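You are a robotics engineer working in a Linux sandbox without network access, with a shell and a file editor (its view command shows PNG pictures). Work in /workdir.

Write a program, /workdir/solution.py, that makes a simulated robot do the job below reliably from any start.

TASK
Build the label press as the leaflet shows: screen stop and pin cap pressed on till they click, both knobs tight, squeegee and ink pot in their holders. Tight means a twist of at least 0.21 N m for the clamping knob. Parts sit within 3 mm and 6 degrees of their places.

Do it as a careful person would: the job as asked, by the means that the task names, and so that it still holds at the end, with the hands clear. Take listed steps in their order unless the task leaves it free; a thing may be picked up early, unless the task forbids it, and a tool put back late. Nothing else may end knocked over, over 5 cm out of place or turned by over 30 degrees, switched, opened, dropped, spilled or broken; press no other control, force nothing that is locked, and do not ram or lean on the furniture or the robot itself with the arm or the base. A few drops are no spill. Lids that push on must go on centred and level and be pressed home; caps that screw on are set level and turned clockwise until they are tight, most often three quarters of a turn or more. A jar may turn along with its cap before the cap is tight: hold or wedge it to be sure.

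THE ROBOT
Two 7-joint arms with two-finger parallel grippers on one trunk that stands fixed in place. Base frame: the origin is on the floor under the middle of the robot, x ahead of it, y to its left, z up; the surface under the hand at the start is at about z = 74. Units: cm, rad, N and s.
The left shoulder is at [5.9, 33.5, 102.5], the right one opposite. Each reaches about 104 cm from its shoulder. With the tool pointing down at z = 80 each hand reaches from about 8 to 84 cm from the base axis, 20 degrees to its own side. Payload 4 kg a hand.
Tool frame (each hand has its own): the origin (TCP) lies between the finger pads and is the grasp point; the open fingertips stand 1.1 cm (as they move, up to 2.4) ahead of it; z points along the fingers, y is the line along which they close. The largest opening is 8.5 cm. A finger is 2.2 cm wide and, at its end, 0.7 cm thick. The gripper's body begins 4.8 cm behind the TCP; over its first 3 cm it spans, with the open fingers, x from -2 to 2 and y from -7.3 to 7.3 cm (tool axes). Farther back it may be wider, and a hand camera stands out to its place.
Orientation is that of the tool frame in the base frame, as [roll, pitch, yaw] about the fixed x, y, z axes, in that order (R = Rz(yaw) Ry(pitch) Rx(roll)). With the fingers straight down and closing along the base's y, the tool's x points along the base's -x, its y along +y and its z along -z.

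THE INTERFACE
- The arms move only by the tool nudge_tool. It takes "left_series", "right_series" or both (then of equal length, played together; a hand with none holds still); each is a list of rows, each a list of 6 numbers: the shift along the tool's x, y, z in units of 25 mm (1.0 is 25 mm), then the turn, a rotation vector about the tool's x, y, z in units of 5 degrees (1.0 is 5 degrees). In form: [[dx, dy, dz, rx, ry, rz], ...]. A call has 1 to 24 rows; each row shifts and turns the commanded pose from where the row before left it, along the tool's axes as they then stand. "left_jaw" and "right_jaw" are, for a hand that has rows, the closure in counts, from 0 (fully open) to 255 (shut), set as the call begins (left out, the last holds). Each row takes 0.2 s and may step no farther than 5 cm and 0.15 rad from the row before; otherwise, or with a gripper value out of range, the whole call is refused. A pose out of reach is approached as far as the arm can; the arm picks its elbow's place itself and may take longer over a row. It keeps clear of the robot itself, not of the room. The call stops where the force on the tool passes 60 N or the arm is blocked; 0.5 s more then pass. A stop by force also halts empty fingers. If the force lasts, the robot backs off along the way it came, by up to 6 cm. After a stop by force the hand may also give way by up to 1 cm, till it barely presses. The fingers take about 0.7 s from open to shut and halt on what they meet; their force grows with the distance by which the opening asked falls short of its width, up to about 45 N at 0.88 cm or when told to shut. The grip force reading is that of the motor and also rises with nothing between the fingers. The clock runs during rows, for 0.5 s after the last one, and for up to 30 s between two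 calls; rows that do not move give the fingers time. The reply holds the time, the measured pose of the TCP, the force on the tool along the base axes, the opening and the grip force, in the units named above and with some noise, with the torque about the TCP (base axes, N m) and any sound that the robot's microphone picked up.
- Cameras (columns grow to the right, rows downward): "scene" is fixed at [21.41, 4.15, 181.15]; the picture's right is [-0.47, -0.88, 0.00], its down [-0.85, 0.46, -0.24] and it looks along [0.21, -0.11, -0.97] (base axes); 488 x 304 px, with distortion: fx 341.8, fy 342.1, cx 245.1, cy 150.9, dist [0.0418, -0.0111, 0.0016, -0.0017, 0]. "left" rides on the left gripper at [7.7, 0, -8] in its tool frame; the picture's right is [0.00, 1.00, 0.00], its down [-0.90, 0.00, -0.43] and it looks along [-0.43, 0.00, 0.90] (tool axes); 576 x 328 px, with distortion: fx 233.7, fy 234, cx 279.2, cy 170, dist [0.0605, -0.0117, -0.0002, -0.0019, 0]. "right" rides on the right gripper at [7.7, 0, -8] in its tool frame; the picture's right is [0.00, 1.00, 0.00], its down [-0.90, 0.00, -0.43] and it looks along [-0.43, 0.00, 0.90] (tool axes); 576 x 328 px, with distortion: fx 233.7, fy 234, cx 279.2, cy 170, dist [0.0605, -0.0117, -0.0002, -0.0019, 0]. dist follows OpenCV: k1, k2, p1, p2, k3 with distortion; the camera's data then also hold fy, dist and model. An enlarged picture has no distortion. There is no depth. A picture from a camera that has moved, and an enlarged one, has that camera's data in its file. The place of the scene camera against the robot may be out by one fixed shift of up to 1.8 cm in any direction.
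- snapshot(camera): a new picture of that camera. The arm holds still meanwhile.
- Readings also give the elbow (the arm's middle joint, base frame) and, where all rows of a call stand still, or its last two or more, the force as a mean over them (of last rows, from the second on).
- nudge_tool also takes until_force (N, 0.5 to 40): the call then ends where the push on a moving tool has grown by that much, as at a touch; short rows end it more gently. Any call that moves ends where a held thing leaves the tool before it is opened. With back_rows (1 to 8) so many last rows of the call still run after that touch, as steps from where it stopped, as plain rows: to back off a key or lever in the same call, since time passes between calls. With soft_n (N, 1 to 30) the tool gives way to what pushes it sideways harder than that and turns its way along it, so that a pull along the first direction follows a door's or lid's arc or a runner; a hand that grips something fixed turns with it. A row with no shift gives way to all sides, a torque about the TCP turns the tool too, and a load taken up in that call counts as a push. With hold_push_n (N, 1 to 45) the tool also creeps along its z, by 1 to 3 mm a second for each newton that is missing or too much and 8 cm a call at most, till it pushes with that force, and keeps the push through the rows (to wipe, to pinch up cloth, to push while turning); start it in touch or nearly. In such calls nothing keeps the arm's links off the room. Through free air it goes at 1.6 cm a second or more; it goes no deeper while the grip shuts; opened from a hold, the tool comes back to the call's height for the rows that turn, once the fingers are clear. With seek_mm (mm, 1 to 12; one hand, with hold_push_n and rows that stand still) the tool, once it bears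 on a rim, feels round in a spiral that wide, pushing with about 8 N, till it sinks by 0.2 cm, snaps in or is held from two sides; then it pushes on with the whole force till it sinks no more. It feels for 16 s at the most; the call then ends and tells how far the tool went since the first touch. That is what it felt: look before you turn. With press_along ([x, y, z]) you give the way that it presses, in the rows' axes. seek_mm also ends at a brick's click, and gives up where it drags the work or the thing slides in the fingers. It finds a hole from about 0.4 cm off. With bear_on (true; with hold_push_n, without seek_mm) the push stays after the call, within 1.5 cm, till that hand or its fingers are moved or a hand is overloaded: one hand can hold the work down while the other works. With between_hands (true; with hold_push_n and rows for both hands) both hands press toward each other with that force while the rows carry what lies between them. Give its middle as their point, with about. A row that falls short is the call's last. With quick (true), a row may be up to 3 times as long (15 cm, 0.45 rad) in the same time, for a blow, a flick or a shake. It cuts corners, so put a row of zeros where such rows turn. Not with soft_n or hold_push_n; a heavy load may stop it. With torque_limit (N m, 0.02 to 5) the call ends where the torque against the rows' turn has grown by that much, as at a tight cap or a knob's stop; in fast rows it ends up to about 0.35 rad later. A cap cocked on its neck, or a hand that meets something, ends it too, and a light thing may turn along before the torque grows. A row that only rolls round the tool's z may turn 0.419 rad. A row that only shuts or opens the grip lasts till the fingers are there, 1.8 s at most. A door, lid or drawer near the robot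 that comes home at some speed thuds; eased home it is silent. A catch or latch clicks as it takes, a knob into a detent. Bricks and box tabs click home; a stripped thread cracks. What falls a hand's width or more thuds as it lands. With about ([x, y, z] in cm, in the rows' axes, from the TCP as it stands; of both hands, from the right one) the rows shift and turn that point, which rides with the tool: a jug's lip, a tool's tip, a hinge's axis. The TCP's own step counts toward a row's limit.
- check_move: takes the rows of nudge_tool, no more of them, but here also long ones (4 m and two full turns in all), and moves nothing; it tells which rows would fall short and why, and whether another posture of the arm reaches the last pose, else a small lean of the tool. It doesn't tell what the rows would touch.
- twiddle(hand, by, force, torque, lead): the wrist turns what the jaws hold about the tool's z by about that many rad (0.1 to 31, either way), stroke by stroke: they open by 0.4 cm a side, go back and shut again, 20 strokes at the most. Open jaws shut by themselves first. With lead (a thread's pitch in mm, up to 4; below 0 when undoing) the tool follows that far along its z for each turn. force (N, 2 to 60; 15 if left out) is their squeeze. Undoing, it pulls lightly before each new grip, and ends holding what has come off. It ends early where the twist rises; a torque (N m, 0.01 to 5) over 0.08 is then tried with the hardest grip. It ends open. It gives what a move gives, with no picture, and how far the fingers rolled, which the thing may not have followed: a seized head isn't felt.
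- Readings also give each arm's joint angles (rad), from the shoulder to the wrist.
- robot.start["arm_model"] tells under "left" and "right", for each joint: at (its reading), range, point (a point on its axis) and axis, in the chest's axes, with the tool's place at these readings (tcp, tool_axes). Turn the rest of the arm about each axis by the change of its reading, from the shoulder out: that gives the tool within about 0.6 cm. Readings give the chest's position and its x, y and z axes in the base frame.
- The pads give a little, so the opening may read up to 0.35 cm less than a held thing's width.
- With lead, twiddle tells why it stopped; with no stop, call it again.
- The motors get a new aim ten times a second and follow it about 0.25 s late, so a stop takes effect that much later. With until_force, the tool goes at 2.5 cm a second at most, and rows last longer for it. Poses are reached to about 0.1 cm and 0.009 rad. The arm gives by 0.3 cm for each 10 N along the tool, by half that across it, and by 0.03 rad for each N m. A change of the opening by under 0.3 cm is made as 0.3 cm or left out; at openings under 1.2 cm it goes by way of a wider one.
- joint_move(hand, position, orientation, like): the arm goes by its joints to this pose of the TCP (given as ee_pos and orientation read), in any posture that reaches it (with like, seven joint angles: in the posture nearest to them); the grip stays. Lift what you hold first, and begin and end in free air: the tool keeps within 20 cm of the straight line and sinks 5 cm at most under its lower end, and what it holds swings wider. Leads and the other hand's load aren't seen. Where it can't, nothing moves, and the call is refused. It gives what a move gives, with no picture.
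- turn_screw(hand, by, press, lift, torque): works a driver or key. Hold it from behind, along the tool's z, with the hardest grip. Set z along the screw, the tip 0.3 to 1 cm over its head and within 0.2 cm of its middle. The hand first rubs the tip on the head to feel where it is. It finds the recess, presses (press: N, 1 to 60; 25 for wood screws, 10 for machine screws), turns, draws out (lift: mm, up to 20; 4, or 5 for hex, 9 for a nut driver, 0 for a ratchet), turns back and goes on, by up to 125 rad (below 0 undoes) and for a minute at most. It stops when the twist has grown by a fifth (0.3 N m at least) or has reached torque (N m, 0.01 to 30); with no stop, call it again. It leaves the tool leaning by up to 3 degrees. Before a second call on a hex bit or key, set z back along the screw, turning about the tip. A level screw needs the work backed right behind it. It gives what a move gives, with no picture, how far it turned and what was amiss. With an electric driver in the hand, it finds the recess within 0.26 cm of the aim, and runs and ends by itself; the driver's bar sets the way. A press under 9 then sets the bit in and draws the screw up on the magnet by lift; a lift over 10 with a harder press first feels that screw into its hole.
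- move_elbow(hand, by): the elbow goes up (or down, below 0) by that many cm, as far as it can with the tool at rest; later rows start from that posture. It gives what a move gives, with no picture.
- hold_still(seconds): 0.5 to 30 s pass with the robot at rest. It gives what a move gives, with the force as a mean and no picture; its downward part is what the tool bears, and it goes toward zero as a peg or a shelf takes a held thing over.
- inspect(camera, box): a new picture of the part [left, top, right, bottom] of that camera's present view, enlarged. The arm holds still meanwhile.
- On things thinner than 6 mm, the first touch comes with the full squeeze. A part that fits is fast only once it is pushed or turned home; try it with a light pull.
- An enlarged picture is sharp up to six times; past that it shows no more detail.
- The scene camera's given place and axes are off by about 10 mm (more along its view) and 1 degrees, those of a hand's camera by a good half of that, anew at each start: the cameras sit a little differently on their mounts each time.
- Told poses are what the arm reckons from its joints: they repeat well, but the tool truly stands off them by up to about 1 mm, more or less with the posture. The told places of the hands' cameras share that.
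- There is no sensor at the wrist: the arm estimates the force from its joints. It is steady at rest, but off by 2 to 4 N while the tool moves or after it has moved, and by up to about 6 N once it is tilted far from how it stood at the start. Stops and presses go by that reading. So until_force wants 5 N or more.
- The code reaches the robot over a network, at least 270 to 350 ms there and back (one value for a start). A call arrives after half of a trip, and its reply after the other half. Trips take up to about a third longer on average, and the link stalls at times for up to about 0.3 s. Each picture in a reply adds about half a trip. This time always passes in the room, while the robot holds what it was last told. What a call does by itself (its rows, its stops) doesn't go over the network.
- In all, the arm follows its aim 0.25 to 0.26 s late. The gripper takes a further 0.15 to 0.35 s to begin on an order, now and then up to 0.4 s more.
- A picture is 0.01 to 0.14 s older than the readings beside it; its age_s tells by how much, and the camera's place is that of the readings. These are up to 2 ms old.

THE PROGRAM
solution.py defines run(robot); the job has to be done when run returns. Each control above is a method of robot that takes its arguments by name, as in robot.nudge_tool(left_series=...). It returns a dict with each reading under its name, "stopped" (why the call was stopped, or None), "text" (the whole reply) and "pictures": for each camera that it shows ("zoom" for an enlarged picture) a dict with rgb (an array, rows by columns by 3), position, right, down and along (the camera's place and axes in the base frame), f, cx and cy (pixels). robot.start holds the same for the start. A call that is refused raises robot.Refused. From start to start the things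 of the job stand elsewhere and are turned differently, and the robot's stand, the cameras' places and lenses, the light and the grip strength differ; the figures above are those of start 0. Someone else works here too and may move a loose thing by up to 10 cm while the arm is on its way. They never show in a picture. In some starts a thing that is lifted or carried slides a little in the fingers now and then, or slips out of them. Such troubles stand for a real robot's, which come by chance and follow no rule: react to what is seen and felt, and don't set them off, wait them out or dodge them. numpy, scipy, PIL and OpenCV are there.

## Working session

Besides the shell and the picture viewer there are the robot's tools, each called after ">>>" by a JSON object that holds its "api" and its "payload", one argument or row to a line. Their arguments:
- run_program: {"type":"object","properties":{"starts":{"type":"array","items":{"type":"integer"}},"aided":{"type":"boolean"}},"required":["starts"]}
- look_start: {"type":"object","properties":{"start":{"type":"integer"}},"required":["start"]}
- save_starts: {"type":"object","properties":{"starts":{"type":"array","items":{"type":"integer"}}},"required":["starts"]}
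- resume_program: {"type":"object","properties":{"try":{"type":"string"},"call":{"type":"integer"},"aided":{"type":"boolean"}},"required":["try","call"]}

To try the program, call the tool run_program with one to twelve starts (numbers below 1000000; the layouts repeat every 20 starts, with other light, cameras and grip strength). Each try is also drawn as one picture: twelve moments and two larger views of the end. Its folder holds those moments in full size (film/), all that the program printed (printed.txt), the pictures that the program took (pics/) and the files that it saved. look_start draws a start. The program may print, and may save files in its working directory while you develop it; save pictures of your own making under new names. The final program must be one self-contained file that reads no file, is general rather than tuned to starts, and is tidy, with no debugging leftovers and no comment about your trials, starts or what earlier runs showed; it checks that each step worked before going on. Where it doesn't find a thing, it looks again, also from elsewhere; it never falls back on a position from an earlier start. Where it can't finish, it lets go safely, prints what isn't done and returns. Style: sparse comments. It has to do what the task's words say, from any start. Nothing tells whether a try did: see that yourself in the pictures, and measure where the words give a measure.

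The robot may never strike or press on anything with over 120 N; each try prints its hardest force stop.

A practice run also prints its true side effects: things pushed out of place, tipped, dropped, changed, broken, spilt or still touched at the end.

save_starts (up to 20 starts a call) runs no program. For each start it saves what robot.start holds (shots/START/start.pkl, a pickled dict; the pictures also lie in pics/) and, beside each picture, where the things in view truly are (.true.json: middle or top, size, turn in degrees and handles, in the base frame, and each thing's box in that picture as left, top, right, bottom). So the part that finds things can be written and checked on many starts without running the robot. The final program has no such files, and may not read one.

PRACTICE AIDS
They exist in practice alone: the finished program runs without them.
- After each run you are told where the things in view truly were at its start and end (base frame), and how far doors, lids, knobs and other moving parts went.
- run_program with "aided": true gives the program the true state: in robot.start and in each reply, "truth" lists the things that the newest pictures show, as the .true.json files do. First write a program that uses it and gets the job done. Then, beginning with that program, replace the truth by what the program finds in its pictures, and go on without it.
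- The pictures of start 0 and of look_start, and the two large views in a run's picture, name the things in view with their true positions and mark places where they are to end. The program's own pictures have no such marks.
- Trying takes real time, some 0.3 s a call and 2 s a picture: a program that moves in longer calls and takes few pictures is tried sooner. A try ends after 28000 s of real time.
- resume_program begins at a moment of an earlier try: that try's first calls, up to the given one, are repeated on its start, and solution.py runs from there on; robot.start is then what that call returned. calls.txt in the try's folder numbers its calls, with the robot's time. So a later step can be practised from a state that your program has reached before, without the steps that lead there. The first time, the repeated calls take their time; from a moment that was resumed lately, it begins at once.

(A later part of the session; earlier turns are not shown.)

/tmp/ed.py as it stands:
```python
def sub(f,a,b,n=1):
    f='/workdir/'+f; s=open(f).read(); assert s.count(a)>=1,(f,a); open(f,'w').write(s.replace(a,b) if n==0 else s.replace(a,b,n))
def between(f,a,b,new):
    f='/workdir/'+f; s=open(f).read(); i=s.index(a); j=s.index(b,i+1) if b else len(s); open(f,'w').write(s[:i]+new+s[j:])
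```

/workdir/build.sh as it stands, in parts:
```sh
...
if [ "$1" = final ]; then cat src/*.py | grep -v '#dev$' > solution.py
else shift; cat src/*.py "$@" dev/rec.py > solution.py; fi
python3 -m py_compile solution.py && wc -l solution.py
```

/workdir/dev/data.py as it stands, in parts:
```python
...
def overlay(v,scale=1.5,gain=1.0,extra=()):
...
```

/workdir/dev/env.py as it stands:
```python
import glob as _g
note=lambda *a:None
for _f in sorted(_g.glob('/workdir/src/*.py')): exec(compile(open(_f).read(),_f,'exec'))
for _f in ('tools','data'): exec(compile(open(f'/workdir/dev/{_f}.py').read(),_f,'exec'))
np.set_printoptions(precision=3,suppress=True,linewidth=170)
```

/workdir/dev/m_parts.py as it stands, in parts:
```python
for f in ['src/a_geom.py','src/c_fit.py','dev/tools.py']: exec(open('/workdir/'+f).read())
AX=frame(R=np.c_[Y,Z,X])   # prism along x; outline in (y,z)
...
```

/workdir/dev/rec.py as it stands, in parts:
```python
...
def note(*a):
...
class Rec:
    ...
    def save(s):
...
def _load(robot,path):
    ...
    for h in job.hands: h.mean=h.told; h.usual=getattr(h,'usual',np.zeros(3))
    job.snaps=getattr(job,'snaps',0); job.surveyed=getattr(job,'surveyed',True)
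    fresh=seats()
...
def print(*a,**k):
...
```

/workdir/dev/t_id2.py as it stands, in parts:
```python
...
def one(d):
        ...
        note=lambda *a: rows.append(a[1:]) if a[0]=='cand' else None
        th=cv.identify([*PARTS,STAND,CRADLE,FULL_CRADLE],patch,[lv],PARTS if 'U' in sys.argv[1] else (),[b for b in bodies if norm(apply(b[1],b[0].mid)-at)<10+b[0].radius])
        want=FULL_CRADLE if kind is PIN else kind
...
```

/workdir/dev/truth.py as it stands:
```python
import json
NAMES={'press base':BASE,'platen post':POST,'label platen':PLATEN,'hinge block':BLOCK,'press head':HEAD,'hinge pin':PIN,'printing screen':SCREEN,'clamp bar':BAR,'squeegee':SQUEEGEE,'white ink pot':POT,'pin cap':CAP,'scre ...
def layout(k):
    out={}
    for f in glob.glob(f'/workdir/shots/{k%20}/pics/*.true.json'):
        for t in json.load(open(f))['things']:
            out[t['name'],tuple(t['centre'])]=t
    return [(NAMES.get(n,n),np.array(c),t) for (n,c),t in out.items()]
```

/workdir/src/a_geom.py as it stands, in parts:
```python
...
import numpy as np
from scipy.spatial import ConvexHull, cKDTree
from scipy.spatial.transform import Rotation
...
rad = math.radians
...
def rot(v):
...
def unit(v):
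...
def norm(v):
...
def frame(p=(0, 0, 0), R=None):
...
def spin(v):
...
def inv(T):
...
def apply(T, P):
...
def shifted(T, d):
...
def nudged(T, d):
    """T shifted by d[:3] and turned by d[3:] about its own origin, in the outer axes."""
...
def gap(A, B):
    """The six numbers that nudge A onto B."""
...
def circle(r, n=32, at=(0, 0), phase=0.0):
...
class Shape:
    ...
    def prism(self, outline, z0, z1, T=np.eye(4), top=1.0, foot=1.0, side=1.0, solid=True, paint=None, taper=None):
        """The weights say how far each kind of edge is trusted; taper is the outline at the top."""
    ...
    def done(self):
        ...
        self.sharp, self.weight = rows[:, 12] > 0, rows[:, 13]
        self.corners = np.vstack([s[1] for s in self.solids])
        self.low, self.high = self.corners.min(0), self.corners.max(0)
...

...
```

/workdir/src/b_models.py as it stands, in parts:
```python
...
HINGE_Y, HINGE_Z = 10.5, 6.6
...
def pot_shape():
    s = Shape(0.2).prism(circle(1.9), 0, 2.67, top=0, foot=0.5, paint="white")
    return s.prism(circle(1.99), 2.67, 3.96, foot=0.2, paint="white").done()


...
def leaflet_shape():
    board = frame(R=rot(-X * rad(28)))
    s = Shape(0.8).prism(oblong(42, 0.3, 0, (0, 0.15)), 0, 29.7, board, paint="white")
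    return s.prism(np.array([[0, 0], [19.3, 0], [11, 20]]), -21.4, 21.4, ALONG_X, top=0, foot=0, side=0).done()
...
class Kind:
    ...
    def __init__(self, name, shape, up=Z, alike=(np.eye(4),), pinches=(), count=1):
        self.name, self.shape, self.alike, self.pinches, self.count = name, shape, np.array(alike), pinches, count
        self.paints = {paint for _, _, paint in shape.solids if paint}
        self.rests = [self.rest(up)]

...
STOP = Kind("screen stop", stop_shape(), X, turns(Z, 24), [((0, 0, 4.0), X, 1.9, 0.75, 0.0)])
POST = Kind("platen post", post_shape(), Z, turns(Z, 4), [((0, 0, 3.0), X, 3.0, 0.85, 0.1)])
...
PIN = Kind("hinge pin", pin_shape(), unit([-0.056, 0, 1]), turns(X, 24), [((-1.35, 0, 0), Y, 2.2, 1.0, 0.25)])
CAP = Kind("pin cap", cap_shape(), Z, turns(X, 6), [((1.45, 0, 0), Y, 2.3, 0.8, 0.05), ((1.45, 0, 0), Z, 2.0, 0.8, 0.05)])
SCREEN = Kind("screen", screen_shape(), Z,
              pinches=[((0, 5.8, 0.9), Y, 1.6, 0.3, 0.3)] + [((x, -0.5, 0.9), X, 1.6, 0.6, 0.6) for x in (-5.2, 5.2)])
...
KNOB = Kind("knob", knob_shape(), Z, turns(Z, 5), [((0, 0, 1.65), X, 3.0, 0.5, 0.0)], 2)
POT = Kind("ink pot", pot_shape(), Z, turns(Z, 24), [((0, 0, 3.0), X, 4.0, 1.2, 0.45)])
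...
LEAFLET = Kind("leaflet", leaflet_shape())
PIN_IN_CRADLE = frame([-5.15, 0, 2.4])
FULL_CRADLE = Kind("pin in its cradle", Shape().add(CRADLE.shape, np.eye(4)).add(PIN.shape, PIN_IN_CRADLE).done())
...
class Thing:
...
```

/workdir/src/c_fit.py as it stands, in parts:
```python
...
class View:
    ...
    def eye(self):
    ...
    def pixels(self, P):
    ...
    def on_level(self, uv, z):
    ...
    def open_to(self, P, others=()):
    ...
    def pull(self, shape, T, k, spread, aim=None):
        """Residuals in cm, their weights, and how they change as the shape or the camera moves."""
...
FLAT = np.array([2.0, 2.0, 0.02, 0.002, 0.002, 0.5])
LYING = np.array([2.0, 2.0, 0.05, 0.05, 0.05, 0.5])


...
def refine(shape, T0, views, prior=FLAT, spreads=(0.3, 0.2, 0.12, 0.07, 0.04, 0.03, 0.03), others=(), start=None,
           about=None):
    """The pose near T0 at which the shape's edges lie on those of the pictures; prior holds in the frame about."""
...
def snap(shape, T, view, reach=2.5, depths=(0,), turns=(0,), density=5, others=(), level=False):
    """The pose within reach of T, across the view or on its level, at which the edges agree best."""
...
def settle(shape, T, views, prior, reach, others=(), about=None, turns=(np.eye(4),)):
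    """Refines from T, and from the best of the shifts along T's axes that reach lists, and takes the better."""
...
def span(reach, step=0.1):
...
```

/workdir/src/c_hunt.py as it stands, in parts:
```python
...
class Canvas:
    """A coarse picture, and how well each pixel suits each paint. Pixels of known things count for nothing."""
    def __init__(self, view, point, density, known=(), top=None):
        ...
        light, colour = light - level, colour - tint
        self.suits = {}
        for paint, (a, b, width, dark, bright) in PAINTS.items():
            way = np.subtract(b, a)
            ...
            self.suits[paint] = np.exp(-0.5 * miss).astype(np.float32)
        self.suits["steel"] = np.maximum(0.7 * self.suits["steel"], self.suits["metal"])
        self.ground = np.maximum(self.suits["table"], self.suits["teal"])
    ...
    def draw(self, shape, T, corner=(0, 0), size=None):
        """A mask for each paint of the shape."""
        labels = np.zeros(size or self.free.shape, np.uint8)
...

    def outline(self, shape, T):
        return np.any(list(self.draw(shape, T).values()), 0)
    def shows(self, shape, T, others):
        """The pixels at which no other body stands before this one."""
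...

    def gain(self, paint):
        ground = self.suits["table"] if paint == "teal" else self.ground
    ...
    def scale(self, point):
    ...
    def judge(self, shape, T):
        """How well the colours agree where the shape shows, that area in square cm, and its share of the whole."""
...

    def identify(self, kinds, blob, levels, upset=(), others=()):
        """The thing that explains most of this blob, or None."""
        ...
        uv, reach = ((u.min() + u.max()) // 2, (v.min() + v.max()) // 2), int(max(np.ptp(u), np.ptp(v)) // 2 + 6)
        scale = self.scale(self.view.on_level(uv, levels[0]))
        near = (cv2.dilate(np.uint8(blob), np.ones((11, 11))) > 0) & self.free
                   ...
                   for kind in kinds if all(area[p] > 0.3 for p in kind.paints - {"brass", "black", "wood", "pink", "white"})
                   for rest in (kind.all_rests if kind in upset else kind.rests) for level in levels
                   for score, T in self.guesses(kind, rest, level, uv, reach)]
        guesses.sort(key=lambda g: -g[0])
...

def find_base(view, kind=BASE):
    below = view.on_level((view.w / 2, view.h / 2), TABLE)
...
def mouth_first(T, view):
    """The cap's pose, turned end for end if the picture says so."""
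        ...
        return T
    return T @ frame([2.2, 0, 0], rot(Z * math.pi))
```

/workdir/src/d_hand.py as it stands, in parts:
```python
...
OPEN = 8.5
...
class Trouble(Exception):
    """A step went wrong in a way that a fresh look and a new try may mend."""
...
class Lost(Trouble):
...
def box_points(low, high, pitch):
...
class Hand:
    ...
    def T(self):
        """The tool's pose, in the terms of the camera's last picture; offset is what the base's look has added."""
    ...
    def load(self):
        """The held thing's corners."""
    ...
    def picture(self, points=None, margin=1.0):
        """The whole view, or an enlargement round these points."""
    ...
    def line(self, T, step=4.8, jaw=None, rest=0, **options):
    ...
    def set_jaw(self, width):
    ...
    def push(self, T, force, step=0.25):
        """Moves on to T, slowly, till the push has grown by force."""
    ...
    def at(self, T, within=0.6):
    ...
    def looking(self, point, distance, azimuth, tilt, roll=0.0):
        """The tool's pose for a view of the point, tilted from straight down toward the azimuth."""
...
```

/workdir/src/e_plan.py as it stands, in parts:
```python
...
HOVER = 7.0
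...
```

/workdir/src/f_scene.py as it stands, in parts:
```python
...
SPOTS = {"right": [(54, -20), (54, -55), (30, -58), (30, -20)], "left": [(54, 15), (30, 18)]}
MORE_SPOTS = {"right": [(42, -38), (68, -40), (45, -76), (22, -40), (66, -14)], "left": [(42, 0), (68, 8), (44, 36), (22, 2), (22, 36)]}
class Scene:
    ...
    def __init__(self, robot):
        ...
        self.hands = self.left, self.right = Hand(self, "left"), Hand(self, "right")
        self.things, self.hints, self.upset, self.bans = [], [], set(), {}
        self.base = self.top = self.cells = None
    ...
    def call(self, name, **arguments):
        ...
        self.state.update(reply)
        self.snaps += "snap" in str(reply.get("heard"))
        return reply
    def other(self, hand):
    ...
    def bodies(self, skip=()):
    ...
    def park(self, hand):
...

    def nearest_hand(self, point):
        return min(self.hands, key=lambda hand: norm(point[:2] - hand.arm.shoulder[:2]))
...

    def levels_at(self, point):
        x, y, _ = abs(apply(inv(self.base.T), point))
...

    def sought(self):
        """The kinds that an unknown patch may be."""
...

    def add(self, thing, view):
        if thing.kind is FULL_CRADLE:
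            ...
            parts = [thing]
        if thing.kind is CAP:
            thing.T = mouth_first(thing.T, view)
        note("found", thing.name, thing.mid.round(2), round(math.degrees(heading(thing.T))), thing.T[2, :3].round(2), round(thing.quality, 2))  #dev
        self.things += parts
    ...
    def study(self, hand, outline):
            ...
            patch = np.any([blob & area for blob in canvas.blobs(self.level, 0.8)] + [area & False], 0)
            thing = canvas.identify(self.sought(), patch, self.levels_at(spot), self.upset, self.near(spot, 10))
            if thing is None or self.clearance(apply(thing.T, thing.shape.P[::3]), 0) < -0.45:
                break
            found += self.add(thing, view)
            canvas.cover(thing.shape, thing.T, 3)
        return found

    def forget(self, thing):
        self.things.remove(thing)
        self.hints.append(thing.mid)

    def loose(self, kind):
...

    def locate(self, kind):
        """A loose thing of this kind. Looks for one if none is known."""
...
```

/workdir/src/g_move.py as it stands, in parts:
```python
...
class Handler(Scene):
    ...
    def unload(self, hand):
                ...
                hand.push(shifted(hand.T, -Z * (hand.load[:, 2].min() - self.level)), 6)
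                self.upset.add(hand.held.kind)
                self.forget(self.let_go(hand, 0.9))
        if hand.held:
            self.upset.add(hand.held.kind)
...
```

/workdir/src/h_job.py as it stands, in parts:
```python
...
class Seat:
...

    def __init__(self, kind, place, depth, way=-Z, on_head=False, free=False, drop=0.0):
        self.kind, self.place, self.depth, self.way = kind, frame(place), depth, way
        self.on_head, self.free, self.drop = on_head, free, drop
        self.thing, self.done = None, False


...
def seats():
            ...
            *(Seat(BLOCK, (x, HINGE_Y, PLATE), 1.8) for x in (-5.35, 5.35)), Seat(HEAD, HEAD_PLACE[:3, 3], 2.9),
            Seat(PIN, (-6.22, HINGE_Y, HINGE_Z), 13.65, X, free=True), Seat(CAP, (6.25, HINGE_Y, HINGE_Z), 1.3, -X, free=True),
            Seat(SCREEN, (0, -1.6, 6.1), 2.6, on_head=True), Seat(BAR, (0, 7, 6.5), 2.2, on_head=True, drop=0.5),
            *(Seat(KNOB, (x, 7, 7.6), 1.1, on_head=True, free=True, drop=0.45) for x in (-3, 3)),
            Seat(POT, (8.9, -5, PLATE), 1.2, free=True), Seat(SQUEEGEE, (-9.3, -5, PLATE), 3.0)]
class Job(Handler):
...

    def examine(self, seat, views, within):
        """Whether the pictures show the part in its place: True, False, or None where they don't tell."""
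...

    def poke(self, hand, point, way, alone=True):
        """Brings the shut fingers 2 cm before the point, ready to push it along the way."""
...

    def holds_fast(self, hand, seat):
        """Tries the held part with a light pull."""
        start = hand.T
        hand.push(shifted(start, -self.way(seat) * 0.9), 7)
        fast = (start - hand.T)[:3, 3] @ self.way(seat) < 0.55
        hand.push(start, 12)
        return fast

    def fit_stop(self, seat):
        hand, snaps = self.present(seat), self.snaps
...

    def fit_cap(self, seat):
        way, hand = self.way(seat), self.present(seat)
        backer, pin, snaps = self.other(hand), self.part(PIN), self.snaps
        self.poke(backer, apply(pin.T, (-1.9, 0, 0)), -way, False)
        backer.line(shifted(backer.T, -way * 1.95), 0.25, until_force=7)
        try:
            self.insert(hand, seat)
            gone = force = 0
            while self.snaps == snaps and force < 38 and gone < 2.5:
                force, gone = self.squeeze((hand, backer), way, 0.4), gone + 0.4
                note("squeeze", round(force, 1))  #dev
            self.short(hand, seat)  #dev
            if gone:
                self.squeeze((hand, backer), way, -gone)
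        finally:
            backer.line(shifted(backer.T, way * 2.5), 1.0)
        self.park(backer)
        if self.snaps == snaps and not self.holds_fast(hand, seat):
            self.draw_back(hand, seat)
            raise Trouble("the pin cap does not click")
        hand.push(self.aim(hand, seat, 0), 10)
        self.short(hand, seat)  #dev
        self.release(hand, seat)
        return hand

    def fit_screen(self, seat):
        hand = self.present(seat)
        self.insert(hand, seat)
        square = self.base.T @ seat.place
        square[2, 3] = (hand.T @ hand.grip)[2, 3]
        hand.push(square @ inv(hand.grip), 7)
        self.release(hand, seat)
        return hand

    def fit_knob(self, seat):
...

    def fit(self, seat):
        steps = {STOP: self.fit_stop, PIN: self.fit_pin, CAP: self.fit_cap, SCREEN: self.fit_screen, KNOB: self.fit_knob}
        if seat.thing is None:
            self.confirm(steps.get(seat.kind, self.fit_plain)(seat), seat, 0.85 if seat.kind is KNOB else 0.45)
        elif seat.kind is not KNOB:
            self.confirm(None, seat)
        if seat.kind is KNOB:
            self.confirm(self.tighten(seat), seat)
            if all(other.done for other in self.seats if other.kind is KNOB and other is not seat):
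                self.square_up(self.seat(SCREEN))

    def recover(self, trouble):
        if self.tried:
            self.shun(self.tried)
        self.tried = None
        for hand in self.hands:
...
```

```bash
cd /workdir && cp -r src /tmp/src_020 && python3 - <<'E'
exec(open('/tmp/ed.py').read())
f='src/h_job.py'
sub(f,'''    def __init__(self, kind, place, depth, way=-Z, on_head=False, free=False, drop=0.0):
        self.kind, self.place, self.depth, self.way = kind, frame(place), depth, way
        self.on_head, self.free, self.drop = on_head, free, drop
        self.thing, self.done = None, False
''','''    def __init__(self, kind, place, depth, way=-Z, on_head=False, free=False, drop=0.0, slack=0.45):
        self.kind, self.place, self.depth, self.way = kind, frame(place), depth, way
        self.on_head, self.free, self.drop, self.slack = on_head, free, drop, slack
        self.thing, self.done = None, False

    def allows(self, off):
        along = off[:3] @ self.way
        return abs(along) < self.slack and norm(off[:3] - along * self.way) < 0.45 and norm(off[3:]) < 0.1
''')
sub(f,'''            Seat(PIN, (-6.22, HINGE_Y, HINGE_Z), 13.65, X, free=True), Seat(CAP, (6.25, HINGE_Y, HINGE_Z), 1.3, -X, free=True),
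''','''            Seat(PIN, (-6.22, HINGE_Y, HINGE_Z), 13.65, X, free=True, slack=3.4),
            Seat(CAP, (6.25, HINGE_Y, HINGE_Z), 1.3, -X, free=True, slack=0.7),
''')
sub(f,"on_head=True, free=True, drop=0.45) for","on_head=True, free=True, drop=0.45, slack=0.85) for")
between(f,"    def examine(self","    def poke(self",'''    def examine(self, seat, views):
        """How far the part is off its place, in the base's axes; None if the pictures don't show it there."""
        thing = seat.thing
        others = self.near(thing.mid, 10, [thing])
        back = np.arange(0.6 if seat.way[0] else 0, -min(seat.depth, 3) - 0.3, -0.12)
        reach = [span(0.24, 0.12) if k == 0 else k * back for k in (self.way(seat) @ thing.T[:3, :3]).round()]
        turns = [spin(Z * a) for a in np.radians(range(0, 72, 8))] if seat.kind is KNOB else [np.eye(4)]
        fit = settle(thing.shape, thing.T, views, np.array([0.12, 0.12, 0.15, 0.02, 0.02, 0.03]), reach, others, turns=turns)
        canvas = Canvas(views[-1], thing.mid, 8)
        canvas.free &= canvas.shows(thing.shape, fit.T, others)
        colour, shown, _ = canvas.judge(thing.shape, fit.T)
        off = gap(inv(self.base.T) @ self.goal(seat, fit.T), inv(self.base.T) @ fit.T)
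        note("examine", thing.name, off.round(3), round(fit.support, 2), round(fit.count), round(colour, 2), round(shown, 1))  #dev
        if fit.count < 40 or fit.support < (0.15 if colour > 0.55 and shown > 1 else 0.3):
            return None
        if seat.on_head and fit.support > 0.3 and norm(off[:3]) < 0.5:
            thing.T = nudged(thing.T, gap(thing.T, fit.T) * (1, 1, 0, 0, 0, 1))
        return off

    def offsets(self, seat, hand=None):
        """The part's offset as seen from where the hand stands, then from other sides."""
        if hand:
            hand.set_jaw(OPEN)
            yield self.examine(seat, self.look(hand, seat, seat.thing.corners))
        point = apply(seat.thing.T, seat.kind.pinches[0][0])
        for hand in self.look_round(point, 26, hand):
            yield self.examine(seat, self.look(hand, seat, seat.thing.corners))

    def confirm(self, seat, hand=None):
        """Looks at a part that has been let go. One that is not in its place counts as loose again."""
        if not any(off is not None and seat.allows(off) for off in self.offsets(seat, hand)):
            self.forget(seat.thing)
            self.upset.add(seat.kind)
            seat.thing = None
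            raise Trouble(f"the {seat.kind.name} is not in its place")

    def shove(self, seat, short, beyond):
        """Pushes on the end of the pin or of its cap with the shut fingers."""
        way = self.way(seat)
        end = apply(self.goal(seat), (-1.9 if seat.kind is PIN else 2.16, 0, 0))
        hand = min(self.hands_toward(-way), key=lambda hand: norm((end - way * 20 - hand.arm.shoulder)[:2]))
        self.poke(hand, end - way * short, way)
        start = hand.T
        hand.push(shifted(start, way * (2 + short + beyond)), 14)
        hand.line(start, 1.0)
        hand.line(shifted(hand.T, Z * HOVER), 2.5)

    def centre_pin(self):
        """The pin can stand off along its axis, for the blocks can lean."""
        pin, cap, lead = self.seat(PIN), self.seat(CAP), 0.0
        for attempt, within in enumerate((0.16, 0.18, 0.2, 0.28)):
            seen = list(itertools.islice((off[0] for off in self.offsets(pin) if off is not None), 2))
            off = np.mean(seen) if seen else 0.0
            note("centre pin", np.round(seen, 2))  #dev
            if abs(off) < within or (off > 0 and cap.thing is None):
                return
            if attempt < 3:
                lead = np.clip(lead - 0.8 * off * bool(attempt), -0.5, 0.5)
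                self.shove(*((pin, -off, lead) if off < 0 else (cap, off, -lead)))
        raise Trouble("the hinge pin stays off its middle")

''')
between(f,"    def holds_fast(self","    def fit_stop(self",'''    def holds_fast(self, hand, seat):
        """Tries the held part with a light pull."""
        start = hand.T
        fast = bool(hand.push(shifted(start, -self.way(seat) * 1.5), 6)["stopped"])
        if fast:
            hand.line(start, 0.5)
        return fast

''')
between(f,"    def fit_cap(self","    def fit_screen(self",'''    def fit_cap(self, seat):
        """The other hand backs the pin while the cap is pressed on."""
        way, hand = self.way(seat), self.present(seat)
        backer, snaps = self.other(hand), self.snaps
        self.poke(backer, apply(self.part(PIN).T, (-1.9, 0, 0)), -way, False)
        backing = shifted(backer.T, -way * 1.95)
        backer.line(backing, 0.25, until_force=7)
        try:
            self.insert(hand, seat)
            force = self.squeeze((hand, backer), way, 0)
            for _ in range(7):
                if self.snaps == snaps and force < 36:
                    force = self.squeeze((hand, backer), way, 0.4)
                    note("squeeze", round(force, 1))  #dev
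            self.short(hand, seat)  #dev
            for _ in range(4):
                if force > 4:
                    force = self.squeeze((hand, backer), way, -0.035 * force)
                    note("ease", round(force, 1))  #dev
            if self.snaps == snaps and not self.holds_fast(hand, seat):
                raise Trouble("the pin cap does not click")
            self.release(hand, seat)
            backer.line(backing, 0.25, until_force=10)
        except Trouble:
            if hand.held:
                self.draw_back(hand, seat)
                hand.grip = hand.grip @ END_FOR_END  # it may have been offered with its closed end
            raise
        finally:
            backer.line(shifted(backer.T, way * 2.5), 1.0)
        self.park(backer)
        return hand

''')
between(f,"    def fit(self, seat)","    def recover(self",'''    def fit(self, seat):
        steps = {STOP: self.fit_stop, PIN: self.fit_pin, CAP: self.fit_cap, SCREEN: self.fit_screen, KNOB: self.fit_knob}
        if seat.thing is None:
            self.confirm(seat, steps.get(seat.kind, self.fit_plain)(seat))
        elif seat.kind is not KNOB:
            self.confirm(seat)
        if seat.kind in (PIN, CAP):
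            self.centre_pin()
        if seat.kind is KNOB:
            self.confirm(seat, self.tighten(seat))
            if all(other.done for other in self.seats if other.kind is KNOB and other is not seat):
                self.square_up(self.seat(SCREEN))
                self.centre_pin()

''')
sub('src/c_hunt.py',"    return T @ frame([2.2, 0, 0], rot(Z * math.pi))","    return T @ END_FOR_END")
sub('src/b_models.py',"PIN_IN_CRADLE = frame","END_FOR_END = frame([2.2, 0, 0], rot(Z * math.pi))\nPIN_IN_CRADLE = frame")
sub('src/f_scene.py','''self.snaps += "snap" in str(reply.get("heard"))''','''self.snaps += ("snap" in str(reply.get("heard"))) - ("pop" in str(reply.get("heard")))''')
sub('src/f_scene.py','''    def nearest_hand(self''','''    def look_round(self, point, distance, hand=None):
        """Brings a camera over the point and then to several sides of it, and gives its hand each time."""
        first = hand or self.nearest_hand(point)
        for hand, sides in ((first, ((0, 0), (70, 28), (-70, 28), (0, 38))), (self.other(first), ((0, 0), (0, 35)))):
            out = math.atan2(*(point - hand.arm.shoulder)[1::-1])
            for side, tilt in np.radians(sides):
                ways = list(itertools.product(np.radians([0, -25, 25]), np.radians([0, 10, -10, 20]), (0, 0.6, 1.0)))
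                poses = [hand.looking(point, distance, out + side + swerve, tilt + lean, -side * roll) for swerve, lean, roll in ways]
                if self.view_from(hand, poses, np.array([abs(swerve) + 2 * abs(lean) + 0.1 * roll for swerve, lean, roll in ways])):
                    yield hand

    def nearest_hand(self''')
E
grep -h "^mouth" runs/020_*/trace.txt | tr '\n' ';' | cut -c1-1500; grep -n "def looking" -A5 src/d_hand.py
```

```text
mouth 0.04 1.0 -0.28;mouth 0.04 1.35 -0.26;mouth 2.16 0.99 0.4;mouth 2.16 0.96 0.52;mouth 2.16 0.65 0.41;mouth 0.04 0.72 -0.35;mouth 0.04 0.62 -0.39;mouth 0.04 0.76 -0.37;mouth 2.16 1.0 0.4;mouth 2.16 0.99 0.4;mouth 0.04 0.67 -0.41;mouth 2.16 0.96 0.39;mouth 2.16 0.47 0.49;mouth 0.04 0.57 -0.36;mouth 2.16 0.47 0.48;mouth 2.16 1.02 0.37;mouth 0.04 0.67 -0.27;mouth 0.04 0.72 -0.36;mouth 0.04 0.99 -0.33;mouth 2.16 1.02 0.38;mouth 2.16 1.02 0.4;mouth 0.04 0.42 -0.55;mouth 0.04 0.59 -0.34;mouth 0.04 0.99 -0.33;
368:    def looking(self, point, distance, azimuth, tilt, roll=0.0):
369-        """The tool's pose for a view of the point, tilted from straight down toward the azimuth."""
370-        R = rot(Z * azimuth) @ rot(-Y * tilt) @ np.c_[-Y, -X, -Z] @ rot(Z * roll)
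371-        return frame(point - R[:, 2] * distance, R) @ inv(self.mount)
```

```bash
cd /workdir && python3 - <<'E'
exec(open('/tmp/ed.py').read())
sub('src/f_scene.py','tilt + lean, -side * roll)','tilt + lean, side * roll)')
sub('src/h_job.py','self.snaps == snaps','self.snaps <= snaps',0)
f='src/c_hunt.py'
sub(f,'''    def gain(self, paint):''','''    def expect(self, bodies, size):
        """Counts as ground what looks like the known body at its place, and what spreads far wider than size."""
        known, window = self.suits["table"], (round(3.5 * size) | 1,) * 2
        for shape, T in bodies:
            for paint, mask in self.draw(shape, T).items():
                mask = cv2.dilate(np.uint8(mask), np.ones((5, 5))) > 0
                self.free &= ~mask | bool(paint)
                known = np.maximum(known, mask * self.suits.get(paint, 0))
        self.ground = known
        for paint, suits in self.suits.items():
            self.suits[paint] = suits * (1 - known) * np.clip(2 - 3 * cv2.blur(suits * (1 - known), window), 0, 1)

    def gain(self, paint):''')
sub(f,'''def find_base(view''','''class Hunt:
    """Pictures of one place from several sides, searched for a thing that may lie in any way."""

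    def __init__(self, kind, views, point, bodies, level):
        self.kind, self.shape, self.views, self.bodies, self.level = kind, kind.shape, views, bodies, level
        self.canvases = [Canvas(view, point, np.clip(20 / self.shape.radius, 4, 8)) for view in views]
        for canvas in self.canvases:
            canvas.expect(bodies, 2 * self.shape.radius * canvas.scale(point))

    def fill(self, point, reach, pitch):
        """Cuts the space round the point into cells: which of them each view shows, and how they suit the paints."""
        self.pitch, self.low = pitch, np.array([*(point[:2] - reach), self.level - pitch])
        counts = np.ceil(np.array([2 * reach, 2 * reach, min(13, point[2] + reach - self.level)]) / pitch).astype(int)
        P = self.low + pitch * np.moveaxis(np.indices(counts), 0, -1)
        self.seen = [c.view.open_to(P.reshape(-1, 3), self.bodies).reshape(counts) for c in self.canvases]
        gains = [np.max([c.gain(paint) for paint in self.kind.paints], 0)[c.view.cells(c.view.pixels(P))] for c in self.canvases]
        self.gains = np.where(np.any(self.seen, 0), (np.array(gains) * self.seen).mean(0), -0.3)
        self.gains[..., 0] = -1

    def cells(self, P):
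        return tuple(np.moveaxis(np.clip((P - self.low) / self.pitch + 0.5, 0, np.array(self.gains.shape) - 1).astype(int), -1, 0))

    def places(self, point, reach):
        """Where the views agree on the thing's colours, likeliest first."""
        self.fill(point, reach, 0.6)
        votes = ndimage.gaussian_filter(np.maximum(self.gains, -0.2), 1.0, mode="constant")
        peaks = np.argwhere((votes == ndimage.maximum_filter(votes, 9)) & (votes > 0.15))
        note("places", *[((self.low + 0.6 * p).round(1), round(votes[tuple(p)], 2)) for p in peaks[np.argsort(-votes[tuple(peaks.T)])][:5]])  #dev
        return self.low + self.pitch * peaks[np.argsort(-votes[tuple(peaks.T)])]

    def rate(self, R, mids, inner, k):
        """How the colours and edges agree with these turns of the shape about these middles."""
        shape = self.shape
        colour = self.gains[self.cells(mids[:, None] + (inner - shape.mid) @ R.transpose(0, 2, 1))].mean(1)
        P = mids[:, None] + (shape.P[k] - shape.mid) @ R.transpose(0, 2, 1)
        ahead, cells = P + 0.01 * shape.tangent[k] @ R.transpose(0, 2, 1), self.cells(P)
        got, total = 0, 3
        for canvas, seen in zip(self.canvases, self.seen):
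            view = canvas.view
            d = unit((view.eye - P) @ R)
            a, b = (d * shape.n1[k]).sum(2), (d * shape.n2[k]).sum(2)
            weight = shape.weight[k] * np.where(shape.sharp[k], np.maximum(a, b) > 0.08, (a > 0) != (b > 0))
            uv = view.pixels(P)
            along = view.pixels(ahead) - uv
            way = np.round(np.arctan2(along[..., 1], along[..., 0]) * 8 / math.pi + 4).astype(int) % 8
            got = got + (weight * np.where(seen[cells], view.edges[(way, *view.cells(uv))], 0.2)).sum(1)
            total = total + weight.sum(1)
        return colour + 1.5 * got / total

    def thing(self, point):
        """The thing near this point, from many random poses that are each improved step by step; or None."""
        shape, chance = self.shape, np.random.default_rng(1)
        self.fill(point, 2 * shape.radius + 1, max(0.16, shape.radius / 14))
        areas = np.array([ConvexHull(P).area for _, P, _ in shape.solids])
        solids = [shape.solids[i][1] for i in chance.choice(len(areas), 70, p=areas / areas.sum())]
        inner = np.array([chance.dirichlet(np.ones(2)) @ P[chance.choice(len(P), 2, False)] for P in solids])
        k = chance.permutation(len(shape.P))[:260]
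        rests = np.array(self.kind.all_rests)[:, :3, :3]
        R = np.r_[Rotation.random(1500, chance).as_matrix(),
                  Rotation.from_rotvec(chance.uniform(0, 2 * math.pi, (1500, 1)) * Z).as_matrix() @ rests[np.arange(1500) % len(rests)]]
        odds = np.maximum(self.gains, 0).ravel() ** 3 + 1e-9
        mids = self.low + self.pitch * np.transpose(np.unravel_index(chance.choice(odds.size, len(R), p=odds / odds.sum()), self.gains.shape))
        scores = self.rate(R, mids, inner, k)
        for keep, size in zip((80, 70, 60, 50, 40, 30, 24, 20, 16, 14), np.geomspace(0.3, 0.04, 10)):
            best = np.argsort(-scores)[:keep]
            steps = chance.normal(0, size, (keep, 2000 // keep, 6)) * (np.arange(2000 // keep) > 0)[:, None]
            R = (Rotation.from_rotvec(steps[..., 3:].reshape(-1, 3)).as_matrix().reshape(keep, -1, 3, 3) @ R[best, None]).reshape(-1, 3, 3)
            mids = (mids[best, None] + steps[..., :3] * (0.6 + 0.3 * shape.radius)).reshape(-1, 3)
            scores = self.rate(R, mids, inner, k).reshape(keep, -1)
            best = np.arange(keep) * scores.shape[1] + scores.argmax(1)
            R, mids, scores = R[best], mids[best], scores.max(1)
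        fits = [refine(shape, frame(mid - turn @ shape.mid, turn), self.views, ADRIFT, (0.2, 0.2, 0.15, 0.12, 0.1, 0.08, 0.08, 0.06, 0.06), self.bodies)
                for turn, mid in zip(R, mids)]
        colours = [np.mean([canvas.judge(shape, fit.T)[0] for canvas in self.canvases]) for fit in fits]
        fit, colour = max(zip(fits, colours), key=lambda pair: 2 * pair[0].support + pair[1])
        note("hunt", self.kind.name, apply(fit.T, shape.mid).round(2), fit.T[2, :3].round(2), round(fit.support, 2), round(colour, 2))  #dev
        return Thing(self.kind, fit.T) if fit.support > 0.2 and fit.support + 0.5 * colour > 0.5 else None


def find_base(view''')
sub('src/c_fit.py','LYING = np.array([2.0, 2.0, 0.05, 0.05, 0.05, 0.5])','LYING = np.array([2.0, 2.0, 0.05, 0.05, 0.05, 0.5])\nADRIFT = np.array([0.5, 0.5, 0.5, 0.2, 0.2, 0.2])')
sub('src/a_geom.py','from scipy.spatial import','from scipy import ndimage\nfrom scipy.spatial import')
sub('src/b_models.py','0, 29.7, board, paint="white")','0, 29.7, board)')
f='src/f_scene.py'
between(f,'    def levels_at(self','    def sought(self','')
sub(f,'patch, self.levels_at(spot), self.upset','patch, self.level, self.upset')
sub('src/c_hunt.py','def identify(self, kinds, blob, levels,','def identify(self, kinds, blob, level,')
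sub('src/c_hunt.py','on_level(uv, levels[0])','on_level(uv, level)')
sub('src/c_hunt.py','else kind.rests) for level in levels\n','else kind.rests)\n')
sub('dev/t_id2.py','patch,[lv],','patch,lv,')
between(f,'    def locate(self',None,'''    def hunt(self, kind, spot, reach):
        """Looks for a thing that may lean, or lie on the press or beside the table."""
        spot = np.array([*spot[:2], self.level + 2])
        views = [hand.picture() for hand in itertools.islice(self.look_round(spot, 35), 3)]
        for point in Hunt(kind, views, spot, self.bodies(), self.level).places(spot, reach)[:3] if len(views) > 1 else ():
            box = point + box_points((-1, -1, -1), (1, 1, 1), 2) * kind.shape.radius
            views = [hand.picture(box) for hand in itertools.islice(self.look_round(point, 20 + kind.shape.radius), 4)]
            thing = Hunt(kind, views, point, self.near(point, 25), self.level).thing(point) if len(views) > 1 else None
            if thing:
                return self.add(thing, views)

    def searches(self, kind):
        """Looks in ever more places, and pauses after each."""
        yield self.follow_hints(kind)
        if kind in self.upset:
            yield self.hunt(kind, self.upset[kind], 24)
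        for spots, distance, swerve in ((SPOTS, 42, 0), (MORE_SPOTS, 36, 0), (SPOTS, 36, 0.9), (MORE_SPOTS, 36, -0.9)):
            for hand in self.hands:
                for spot in spots[hand.name]:
                    if self.look_at(hand, spot, distance, swerve):
                        yield self.observe(hand)
            yield self.follow_hints(kind)
            self.upset.setdefault(kind, self.base.mid)
        for spot in (self.base.mid, *SPOTS["left"], *SPOTS["right"], (20, 0)):
            yield self.hunt(kind, spot, 22)

    def locate(self, kind):
        """A loose thing of this kind. Looks for one if none is known."""
        for _ in itertools.chain([None], self.searches(kind)):
            if self.loose(kind):
                return self.loose(kind)[0]
        raise Lost(f"the {kind.name} is not to be found")
''')
sub(f,'self.upset, self.bans = [], [], set(), {}','self.upset, self.bans = [], [], {}, {}')
sub(f,'def add(self, thing, view):','def add(self, thing, views):')
sub(f,'''        if thing.kind is CAP:
            thing.T = mouth_first(thing.T, view)
''','''        for view in views if thing.kind is CAP else ():
            thing.T = mouth_first(thing.T, view)
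''')
sub(f,'self.add(thing, view)\n','self.add(thing, [view])\n')
sub(f,'''    def forget(self, thing):
        self.things.remove(thing)
        self.hints.append(thing.mid)
''','''    def forget(self, thing, upset=False):
        self.things.remove(thing)
        self.miss(thing.kind, thing.mid, upset)

    def miss(self, kind, spot, upset):
        """Notes where to look for a thing, and whether it may have toppled."""
        self.hints.append(spot)
        if upset or kind in self.upset:
            self.upset[kind] = spot
''')
f='src/g_move.py'
sub(f,'''                self.upset.add(hand.held.kind)
                self.forget(self.let_go(hand, 0.9))
''','''                self.forget(self.let_go(hand, 0.9), True)
''')
sub(f,'''            self.upset.add(hand.held.kind)
            self.hints.append(hand.load.mean(0))
''','''            self.miss(hand.held.kind, hand.load.mean(0), True)
''')
sub('src/h_job.py','''            self.forget(seat.thing)
            self.upset.add(seat.kind)
''','''            self.forget(seat.thing, True)
''')
sub('dev/rec.py','    job.snaps=getattr','    job.upset=job.upset if isinstance(job.upset,dict) else {k:job.base.mid for k in job.upset}\n    job.snaps=getattr')
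E
grep -n "upset" src/*.py | cut -c1-150
cat > /tmp/postpics.py <<'E'
exec(open('dev/env.py').read()); exec(open('dev/truth.py').read())
import os
K={'post':POST,'pot':POT}[sys.argv[1]]
ims=[];labels=[]
for d in sorted(glob.glob('runs/020_start*')):
    d=os.path.basename(d); R=Run(d); k=int(d.split('start')[1]); at=[a for kk,a,t in layout(k) if kk is K][0]; t=[t for kk,a,t in layout(k) if kk is K][0]
    ns=[]
    for l in R.trace:
        if l.startswith('plan'): break
        p=l.split()
        if l.startswith('tune left'): ns=[]
        if len(p)>2 and p[2]=='insp': ns.append(int(p[1]))
    c=0
    for n in ns:
        if n not in R.by: continue
        v=R.view(n)
        if norm((v.on_level((v.w/2,v.h/2),75.5)-at)[:2])>4 or c>=2: continue
        c+=1; uv=v.pixels(at); s=v.f/norm(at-v.eye)*4.5
        M=np.array([[100/s,0,100-uv[0]*100/s],[0,100/s,100-uv[1]*100/s]])
        ims.append(cv2.warpAffine(v.rgb[:,:,::-1].copy(),M,(200,200),flags=cv2.INTER_AREA)); labels.append('%d/%d'%(k,n))
save('a.png',ims,6,1,labels)
E
python3 /tmp/postpics.py post
```

```text
src/c_hunt.py:145:    def identify(self, kinds, blob, level, upset=(), others=()):
src/c_hunt.py:156:                   for rest in (kind.all_rests if kind in upset else kind.rests)
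src/f_scene.py:15:        self.things, self.hints, self.upset, self.bans = [], [], {}, {}
src/f_scene.py:246:            thing = canvas.identify(self.sought(), patch, self.level, self.upset, self.near(spot, 10))
src/f_scene.py:253:    def forget(self, thing, upset=False):
src/f_scene.py:255:        self.miss(thing.kind, thing.mid, upset)
src/f_scene.py:257:    def miss(self, kind, spot, upset):
src/f_scene.py:260:        if upset or kind in self.upset:
src/f_scene.py:261:            self.upset[kind] = spot
src/f_scene.py:293:        if kind in self.upset:
src/f_scene.py:294:            yield self.hunt(kind, self.upset[kind], 24)
src/f_scene.py:301:            self.upset.setdefault(kind, self.base.mid)
```

View /workdir/view/a.png

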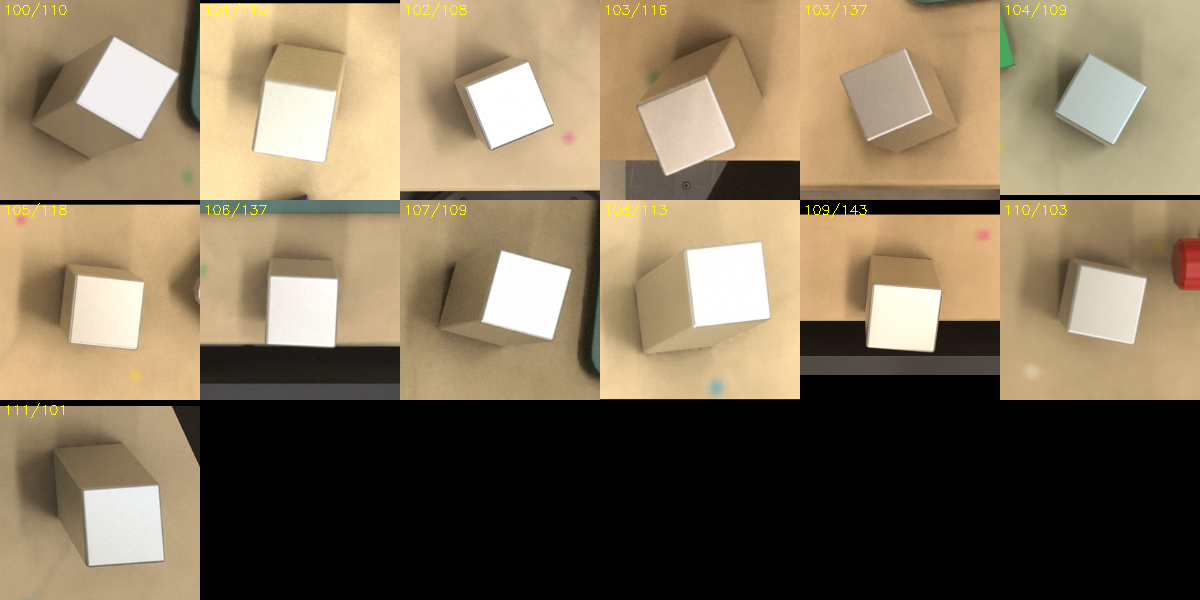

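```bash
cd /workdir && python3 /tmp/postpics.py pot && OMP_NUM_THREADS=1 python3 dev/t_id2.py N | grep -v 009_start40 | cut -c1-150
```

```text
008_start25 88 ink pot True -> ink pot | good 15.00 0.71 0.50 1.00 | rival platen post 12.57 0.88 0.24 1.00
008_start30 88 pin in its cradle True -> pin in its cradle | good 35.77 0.79 0.37 1.00 | rival cradle 29.90 0.75 0.43 1.00
008_start30 90 platen post False -> screen stop | good 8.83 0.84 0.14 1.00 | rival screen stop 5.03 0.67 0.13 1.00
008_start31 94 pin in its cradle True -> pin in its cradle | good 40.07 0.85 0.38 1.00 | rival cradle 33.76 0.87 0.34 1.00
008_start31 98 ink pot True -> ink pot | good 11.33 0.47 0.45 1.00 | rival platen post 10.84 0.76 0.13 1.00
009_start42 83 pin in its cradle True -> pin in its cradle | good 40.06 0.88 0.35 1.00 | rival cradle 35.06 0.87 0.46 1.00
009_start42 85 ink pot False -> platen post | good 12.17 0.48 0.45 1.00 | rival platen post 12.81 0.78 0.20 1.00
020_start100 97 pin in its cradle True -> pin in its cradle | good 38.33 0.87 0.24 1.00 | rival cradle 32.29 0.88 0.23 1.00
020_start101 107 pin in its cradle True -> pin in its cradle | good 40.91 0.86 0.41 1.00 | rival cradle 35.27 0.84 0.49 1.00
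020_start101 119 ink pot True -> ink pot | good 17.90 0.77 0.45 1.00 | rival platen post 14.67 0.93 0.16 1.00
020_start101 121 knob True -> knob | good 5.75 0.56 0.38 0.93 | rival screen stop 4.84 0.85 0.24 0.48
020_start102 97 ink pot False -> platen post | good 12.11 0.46 0.48 1.00 | rival platen post 12.12 0.76 0.17 1.00
020_start103 95 pin in its cradle True -> pin in its cradle | good 36.59 0.82 0.29 1.00 | rival cradle 29.78 0.82 0.22 1.00
020_start103 116 platen post False -> None | good None | rival stand 5.72 0.79 0.14 0.43
020_start105 108 pin in its cradle True -> pin in its cradle | good 33.63 0.77 0.32 1.00 | rival cradle 27.48 0.70 0.41 1.00
020_start105 110 ink pot True -> ink pot | good 12.98 0.60 0.50 1.00 | rival platen post 10.40 0.76 0.24 1.00
020_start106 96 pin in its cradle True -> pin in its cradle | good 37.46 0.80 0.42 1.00 | rival cradle 31.43 0.76 0.43 1.00
020_start106 105 ink pot True -> ink pot | good 12.45 0.51 0.44 1.00 | rival platen post 11.21 0.80 0.11 1.00
020_start107 96 pin in its cradle False -> cradle | good 36.35 0.88 0.18 1.00 | rival cradle 37.10 0.89 0.49 1.00
020_start107 97 ink pot False -> platen post | good 10.66 0.41 0.44 1.00 | rival platen post 12.06 0.74 0.17 1.00
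020_start109 98 ink pot False -> platen post | good 9.13 0.38 0.56 1.00 | rival platen post 9.24 0.79 0.24 1.00
020_start109 143 platen post False -> None | good None | rival None
020_start110 101 pin in its cradle True -> pin in its cradle | good 36.25 0.81 0.38 1.00 | rival cradle 29.07 0.71 0.42 1.00
020_start111 97 pin in its cradle True -> pin in its cradle | good 40.03 0.86 0.37 1.00 | rival cradle 32.27 0.86 0.30 1.00
020_start111 100 ink pot False -> platen post | good 10.60 0.45 0.44 1.00 | rival platen post 11.20 0.76 0.16 1.00
242 of 266
clamp bar          n 18 colour [0.64 0.73 0.79] support [0.4  0.43 0.58] share [1. 1. 1.]
hinge block        n 36 colour [0.36 0.72 0.82] support [0.27 0.36 0.42] share [0.55 1.   1.  ]
ink pot            n 17 colour [0.38 0.42 0.6 ] support [0.41 0.44 0.48] share [1. 1. 1.]
knob               n 36 colour [0.46 0.56 0.63] support [0.21 0.32 0.43] share [0.9 1.  1. ]
pin cap            n 18 colour [0.47 0.5  0.59] support [0.29 0.39 0.51] share [1. 1. 1.]
pin in its cradle  n 18 colour [0.29 0.77 0.85] support [0.18 0.26 0.38] share [1. 1. 1.]
platen             n 18 colour [0.51 0.86 0.91] support [0.55 0.59 0.77] share [0.99 0.99 1.  ]
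platen post        n 17 colour [0.46 0.52 0.71] support [0.14 0.2  0.26] share [0.84 1.   1.  ]
press head         n 18 colour [0.41 0.67 0.74] support [0.29 0.33 0.44] share [1. 1. 1.]
screen             n 18 colour [0.56 0.6  0.74] support [0.53 0.56 0.72] share [1. 1. 1.]
screen stop        n 18 colour [0.6  0.62 0.71] support [0.36 0.43 0.54] share [1. 1. 1.]
squeegee           n 18 colour [0.45 0.56 0.78] support [0.19 0.27 0.52] share [0.94 1.   1.  ]
```

View /workdir/view/a.png

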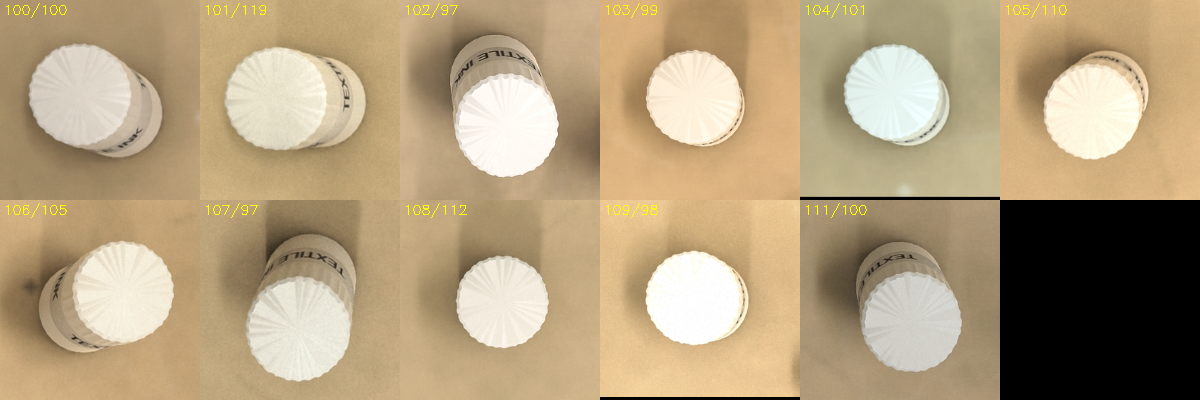

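```bash
cd /workdir && python3 - <<'E'
exec(open('/tmp/ed.py').read())
f='src/c_hunt.py'
between(f,'''        """A mask for each paint of the shape."""''','    def outline(self','''        """A mask for each paint of the shape. Steel mirrors the table, save on top."""
        labels = np.zeros(size or self.free.shape, np.uint8)
        paints = [None, *shape.paints, None]
        for _, P, paint in sorted(shape.solids, key=lambda solid: -norm(apply(T, solid[1].mean(0)) - self.view.eye)):
            P = apply(T, P)
            for P, paint in [(P, paint)] + [(P[P[:, 2] > P[:, 2].max() - 0.25], "metal")] * (paint == "steel"):
                uv = np.clip(self.view.pixels(P) - corner, -4000, 4000)
                cv2.fillConvexPoly(labels, cv2.convexHull(np.int32(uv * 8)), paints.index(paint, 1), shift=3)
        return {paint: labels == k for k, paint in enumerate(paints) if k}

''')
sub(f,'''        self.suits["steel"] = np.maximum''','''        self.suits["white"][glare] = self.suits["metal"][glare] = 1
        self.suits["steel"] = np.maximum''')
sub(f,'''        self.suits = {}
''','''        self.suits, glare = {}, self.view.rgb.min(2) > 246
''')
sub(f,'kind.paints','kind.shape.paints',0)
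sub('src/a_geom.py','''        self.corners = np.vstack''','''        paints = {paint for _, _, paint in self.solids if paint}
        self.paints = sorted(paints | {"metal"} if "steel" in paints else paints)
        self.corners = np.vstack''')
sub(f,'for p in kind.shape.paints - {"brass", "black", "wood", "pink", "white"}','for p in set(kind.shape.paints) - {"brass", "black", "wood", "pink", "white"}')
sub('src/b_models.py','''        self.paints = {paint for _, _, paint in shape.solids if paint}
''','')
sub('src/b_models.py','''top=0, foot=0.5, paint="white")
    return s.prism(circle(1.99), 2.67, 3.96, foot=0.2, paint="white")''','''top=0, foot=0.5, paint="steel")
    return s.prism(circle(1.99), 2.67, 3.96, foot=0.2, paint="steel")''')
E
cat > /tmp/postfit.py <<'E'
exec(open('dev/env.py').read()); exec(open('dev/truth.py').read())
ims=[];labels=[]
for d,n in (('020_start100',110),('020_start101',110),('020_start102',108),('020_start103',137),('020_start104',109),('020_start108',113),('020_start111',101),('008_start30',90)):
    R=Run(d); k=int(d.split('start')[1]); at,t=[(a,t) for kk,a,t in layout(k) if kk is POST][0]
    v=R.view(n); T=frame([*at[:2],v.mark['level']],rot(Z*rad(t['yaw'])))
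    T=snap(POST.shape,T,v,0.8,density=10,level=True)
    fit=refine(POST.shape,T,[v]); f2=refine(POST.shape,fit.T,[v],np.array([2,2,1,.002,.002,.5]))
    print(d,round(fit.support,2),round(f2.support,2),(f2.T-fit.T)[:3,3].round(2),round(v.f/norm(at-v.eye)))
    v.things=[(POST,fit.T,0)]; im=overlay(v,2,1); uv=v.pixels(at)*2; s=v.f/norm(at-v.eye)*3.3*2
    M=np.array([[160/s,0,160-uv[0]*160/s],[0,160/s,160-uv[1]*160/s]])
    ims.append(cv2.warpAffine(im,M,(320,320),flags=cv2.INTER_AREA)); labels.append('%d/%d'%(k,n))
save('a.png',ims,4,1,labels)
E
python3 /tmp/postfit.py
```

```text
020_start100 0.25 0.46 [ 0.09 -0.18 -0.38] 31
020_start101 0.35 0.5 [-0.12  0.03 -0.27] 32
020_start102 0.23 0.34 [-0.02 -0.08 -0.59] 35
020_start103 0.27 0.48 [ 0.09  0.19 -0.61] 33
020_start104 0.62 0.48 [ 0.01 -0.04 -1.04] 36
020_start108 0.36 0.39 [ 0.19 -0.4  -0.72] 30
020_start111 0.29 0.53 [-0.16 -0.11 -0.4 ] 31
008_start30 0.29 0.28 [-0.08 -0.09 -0.55] 35
```

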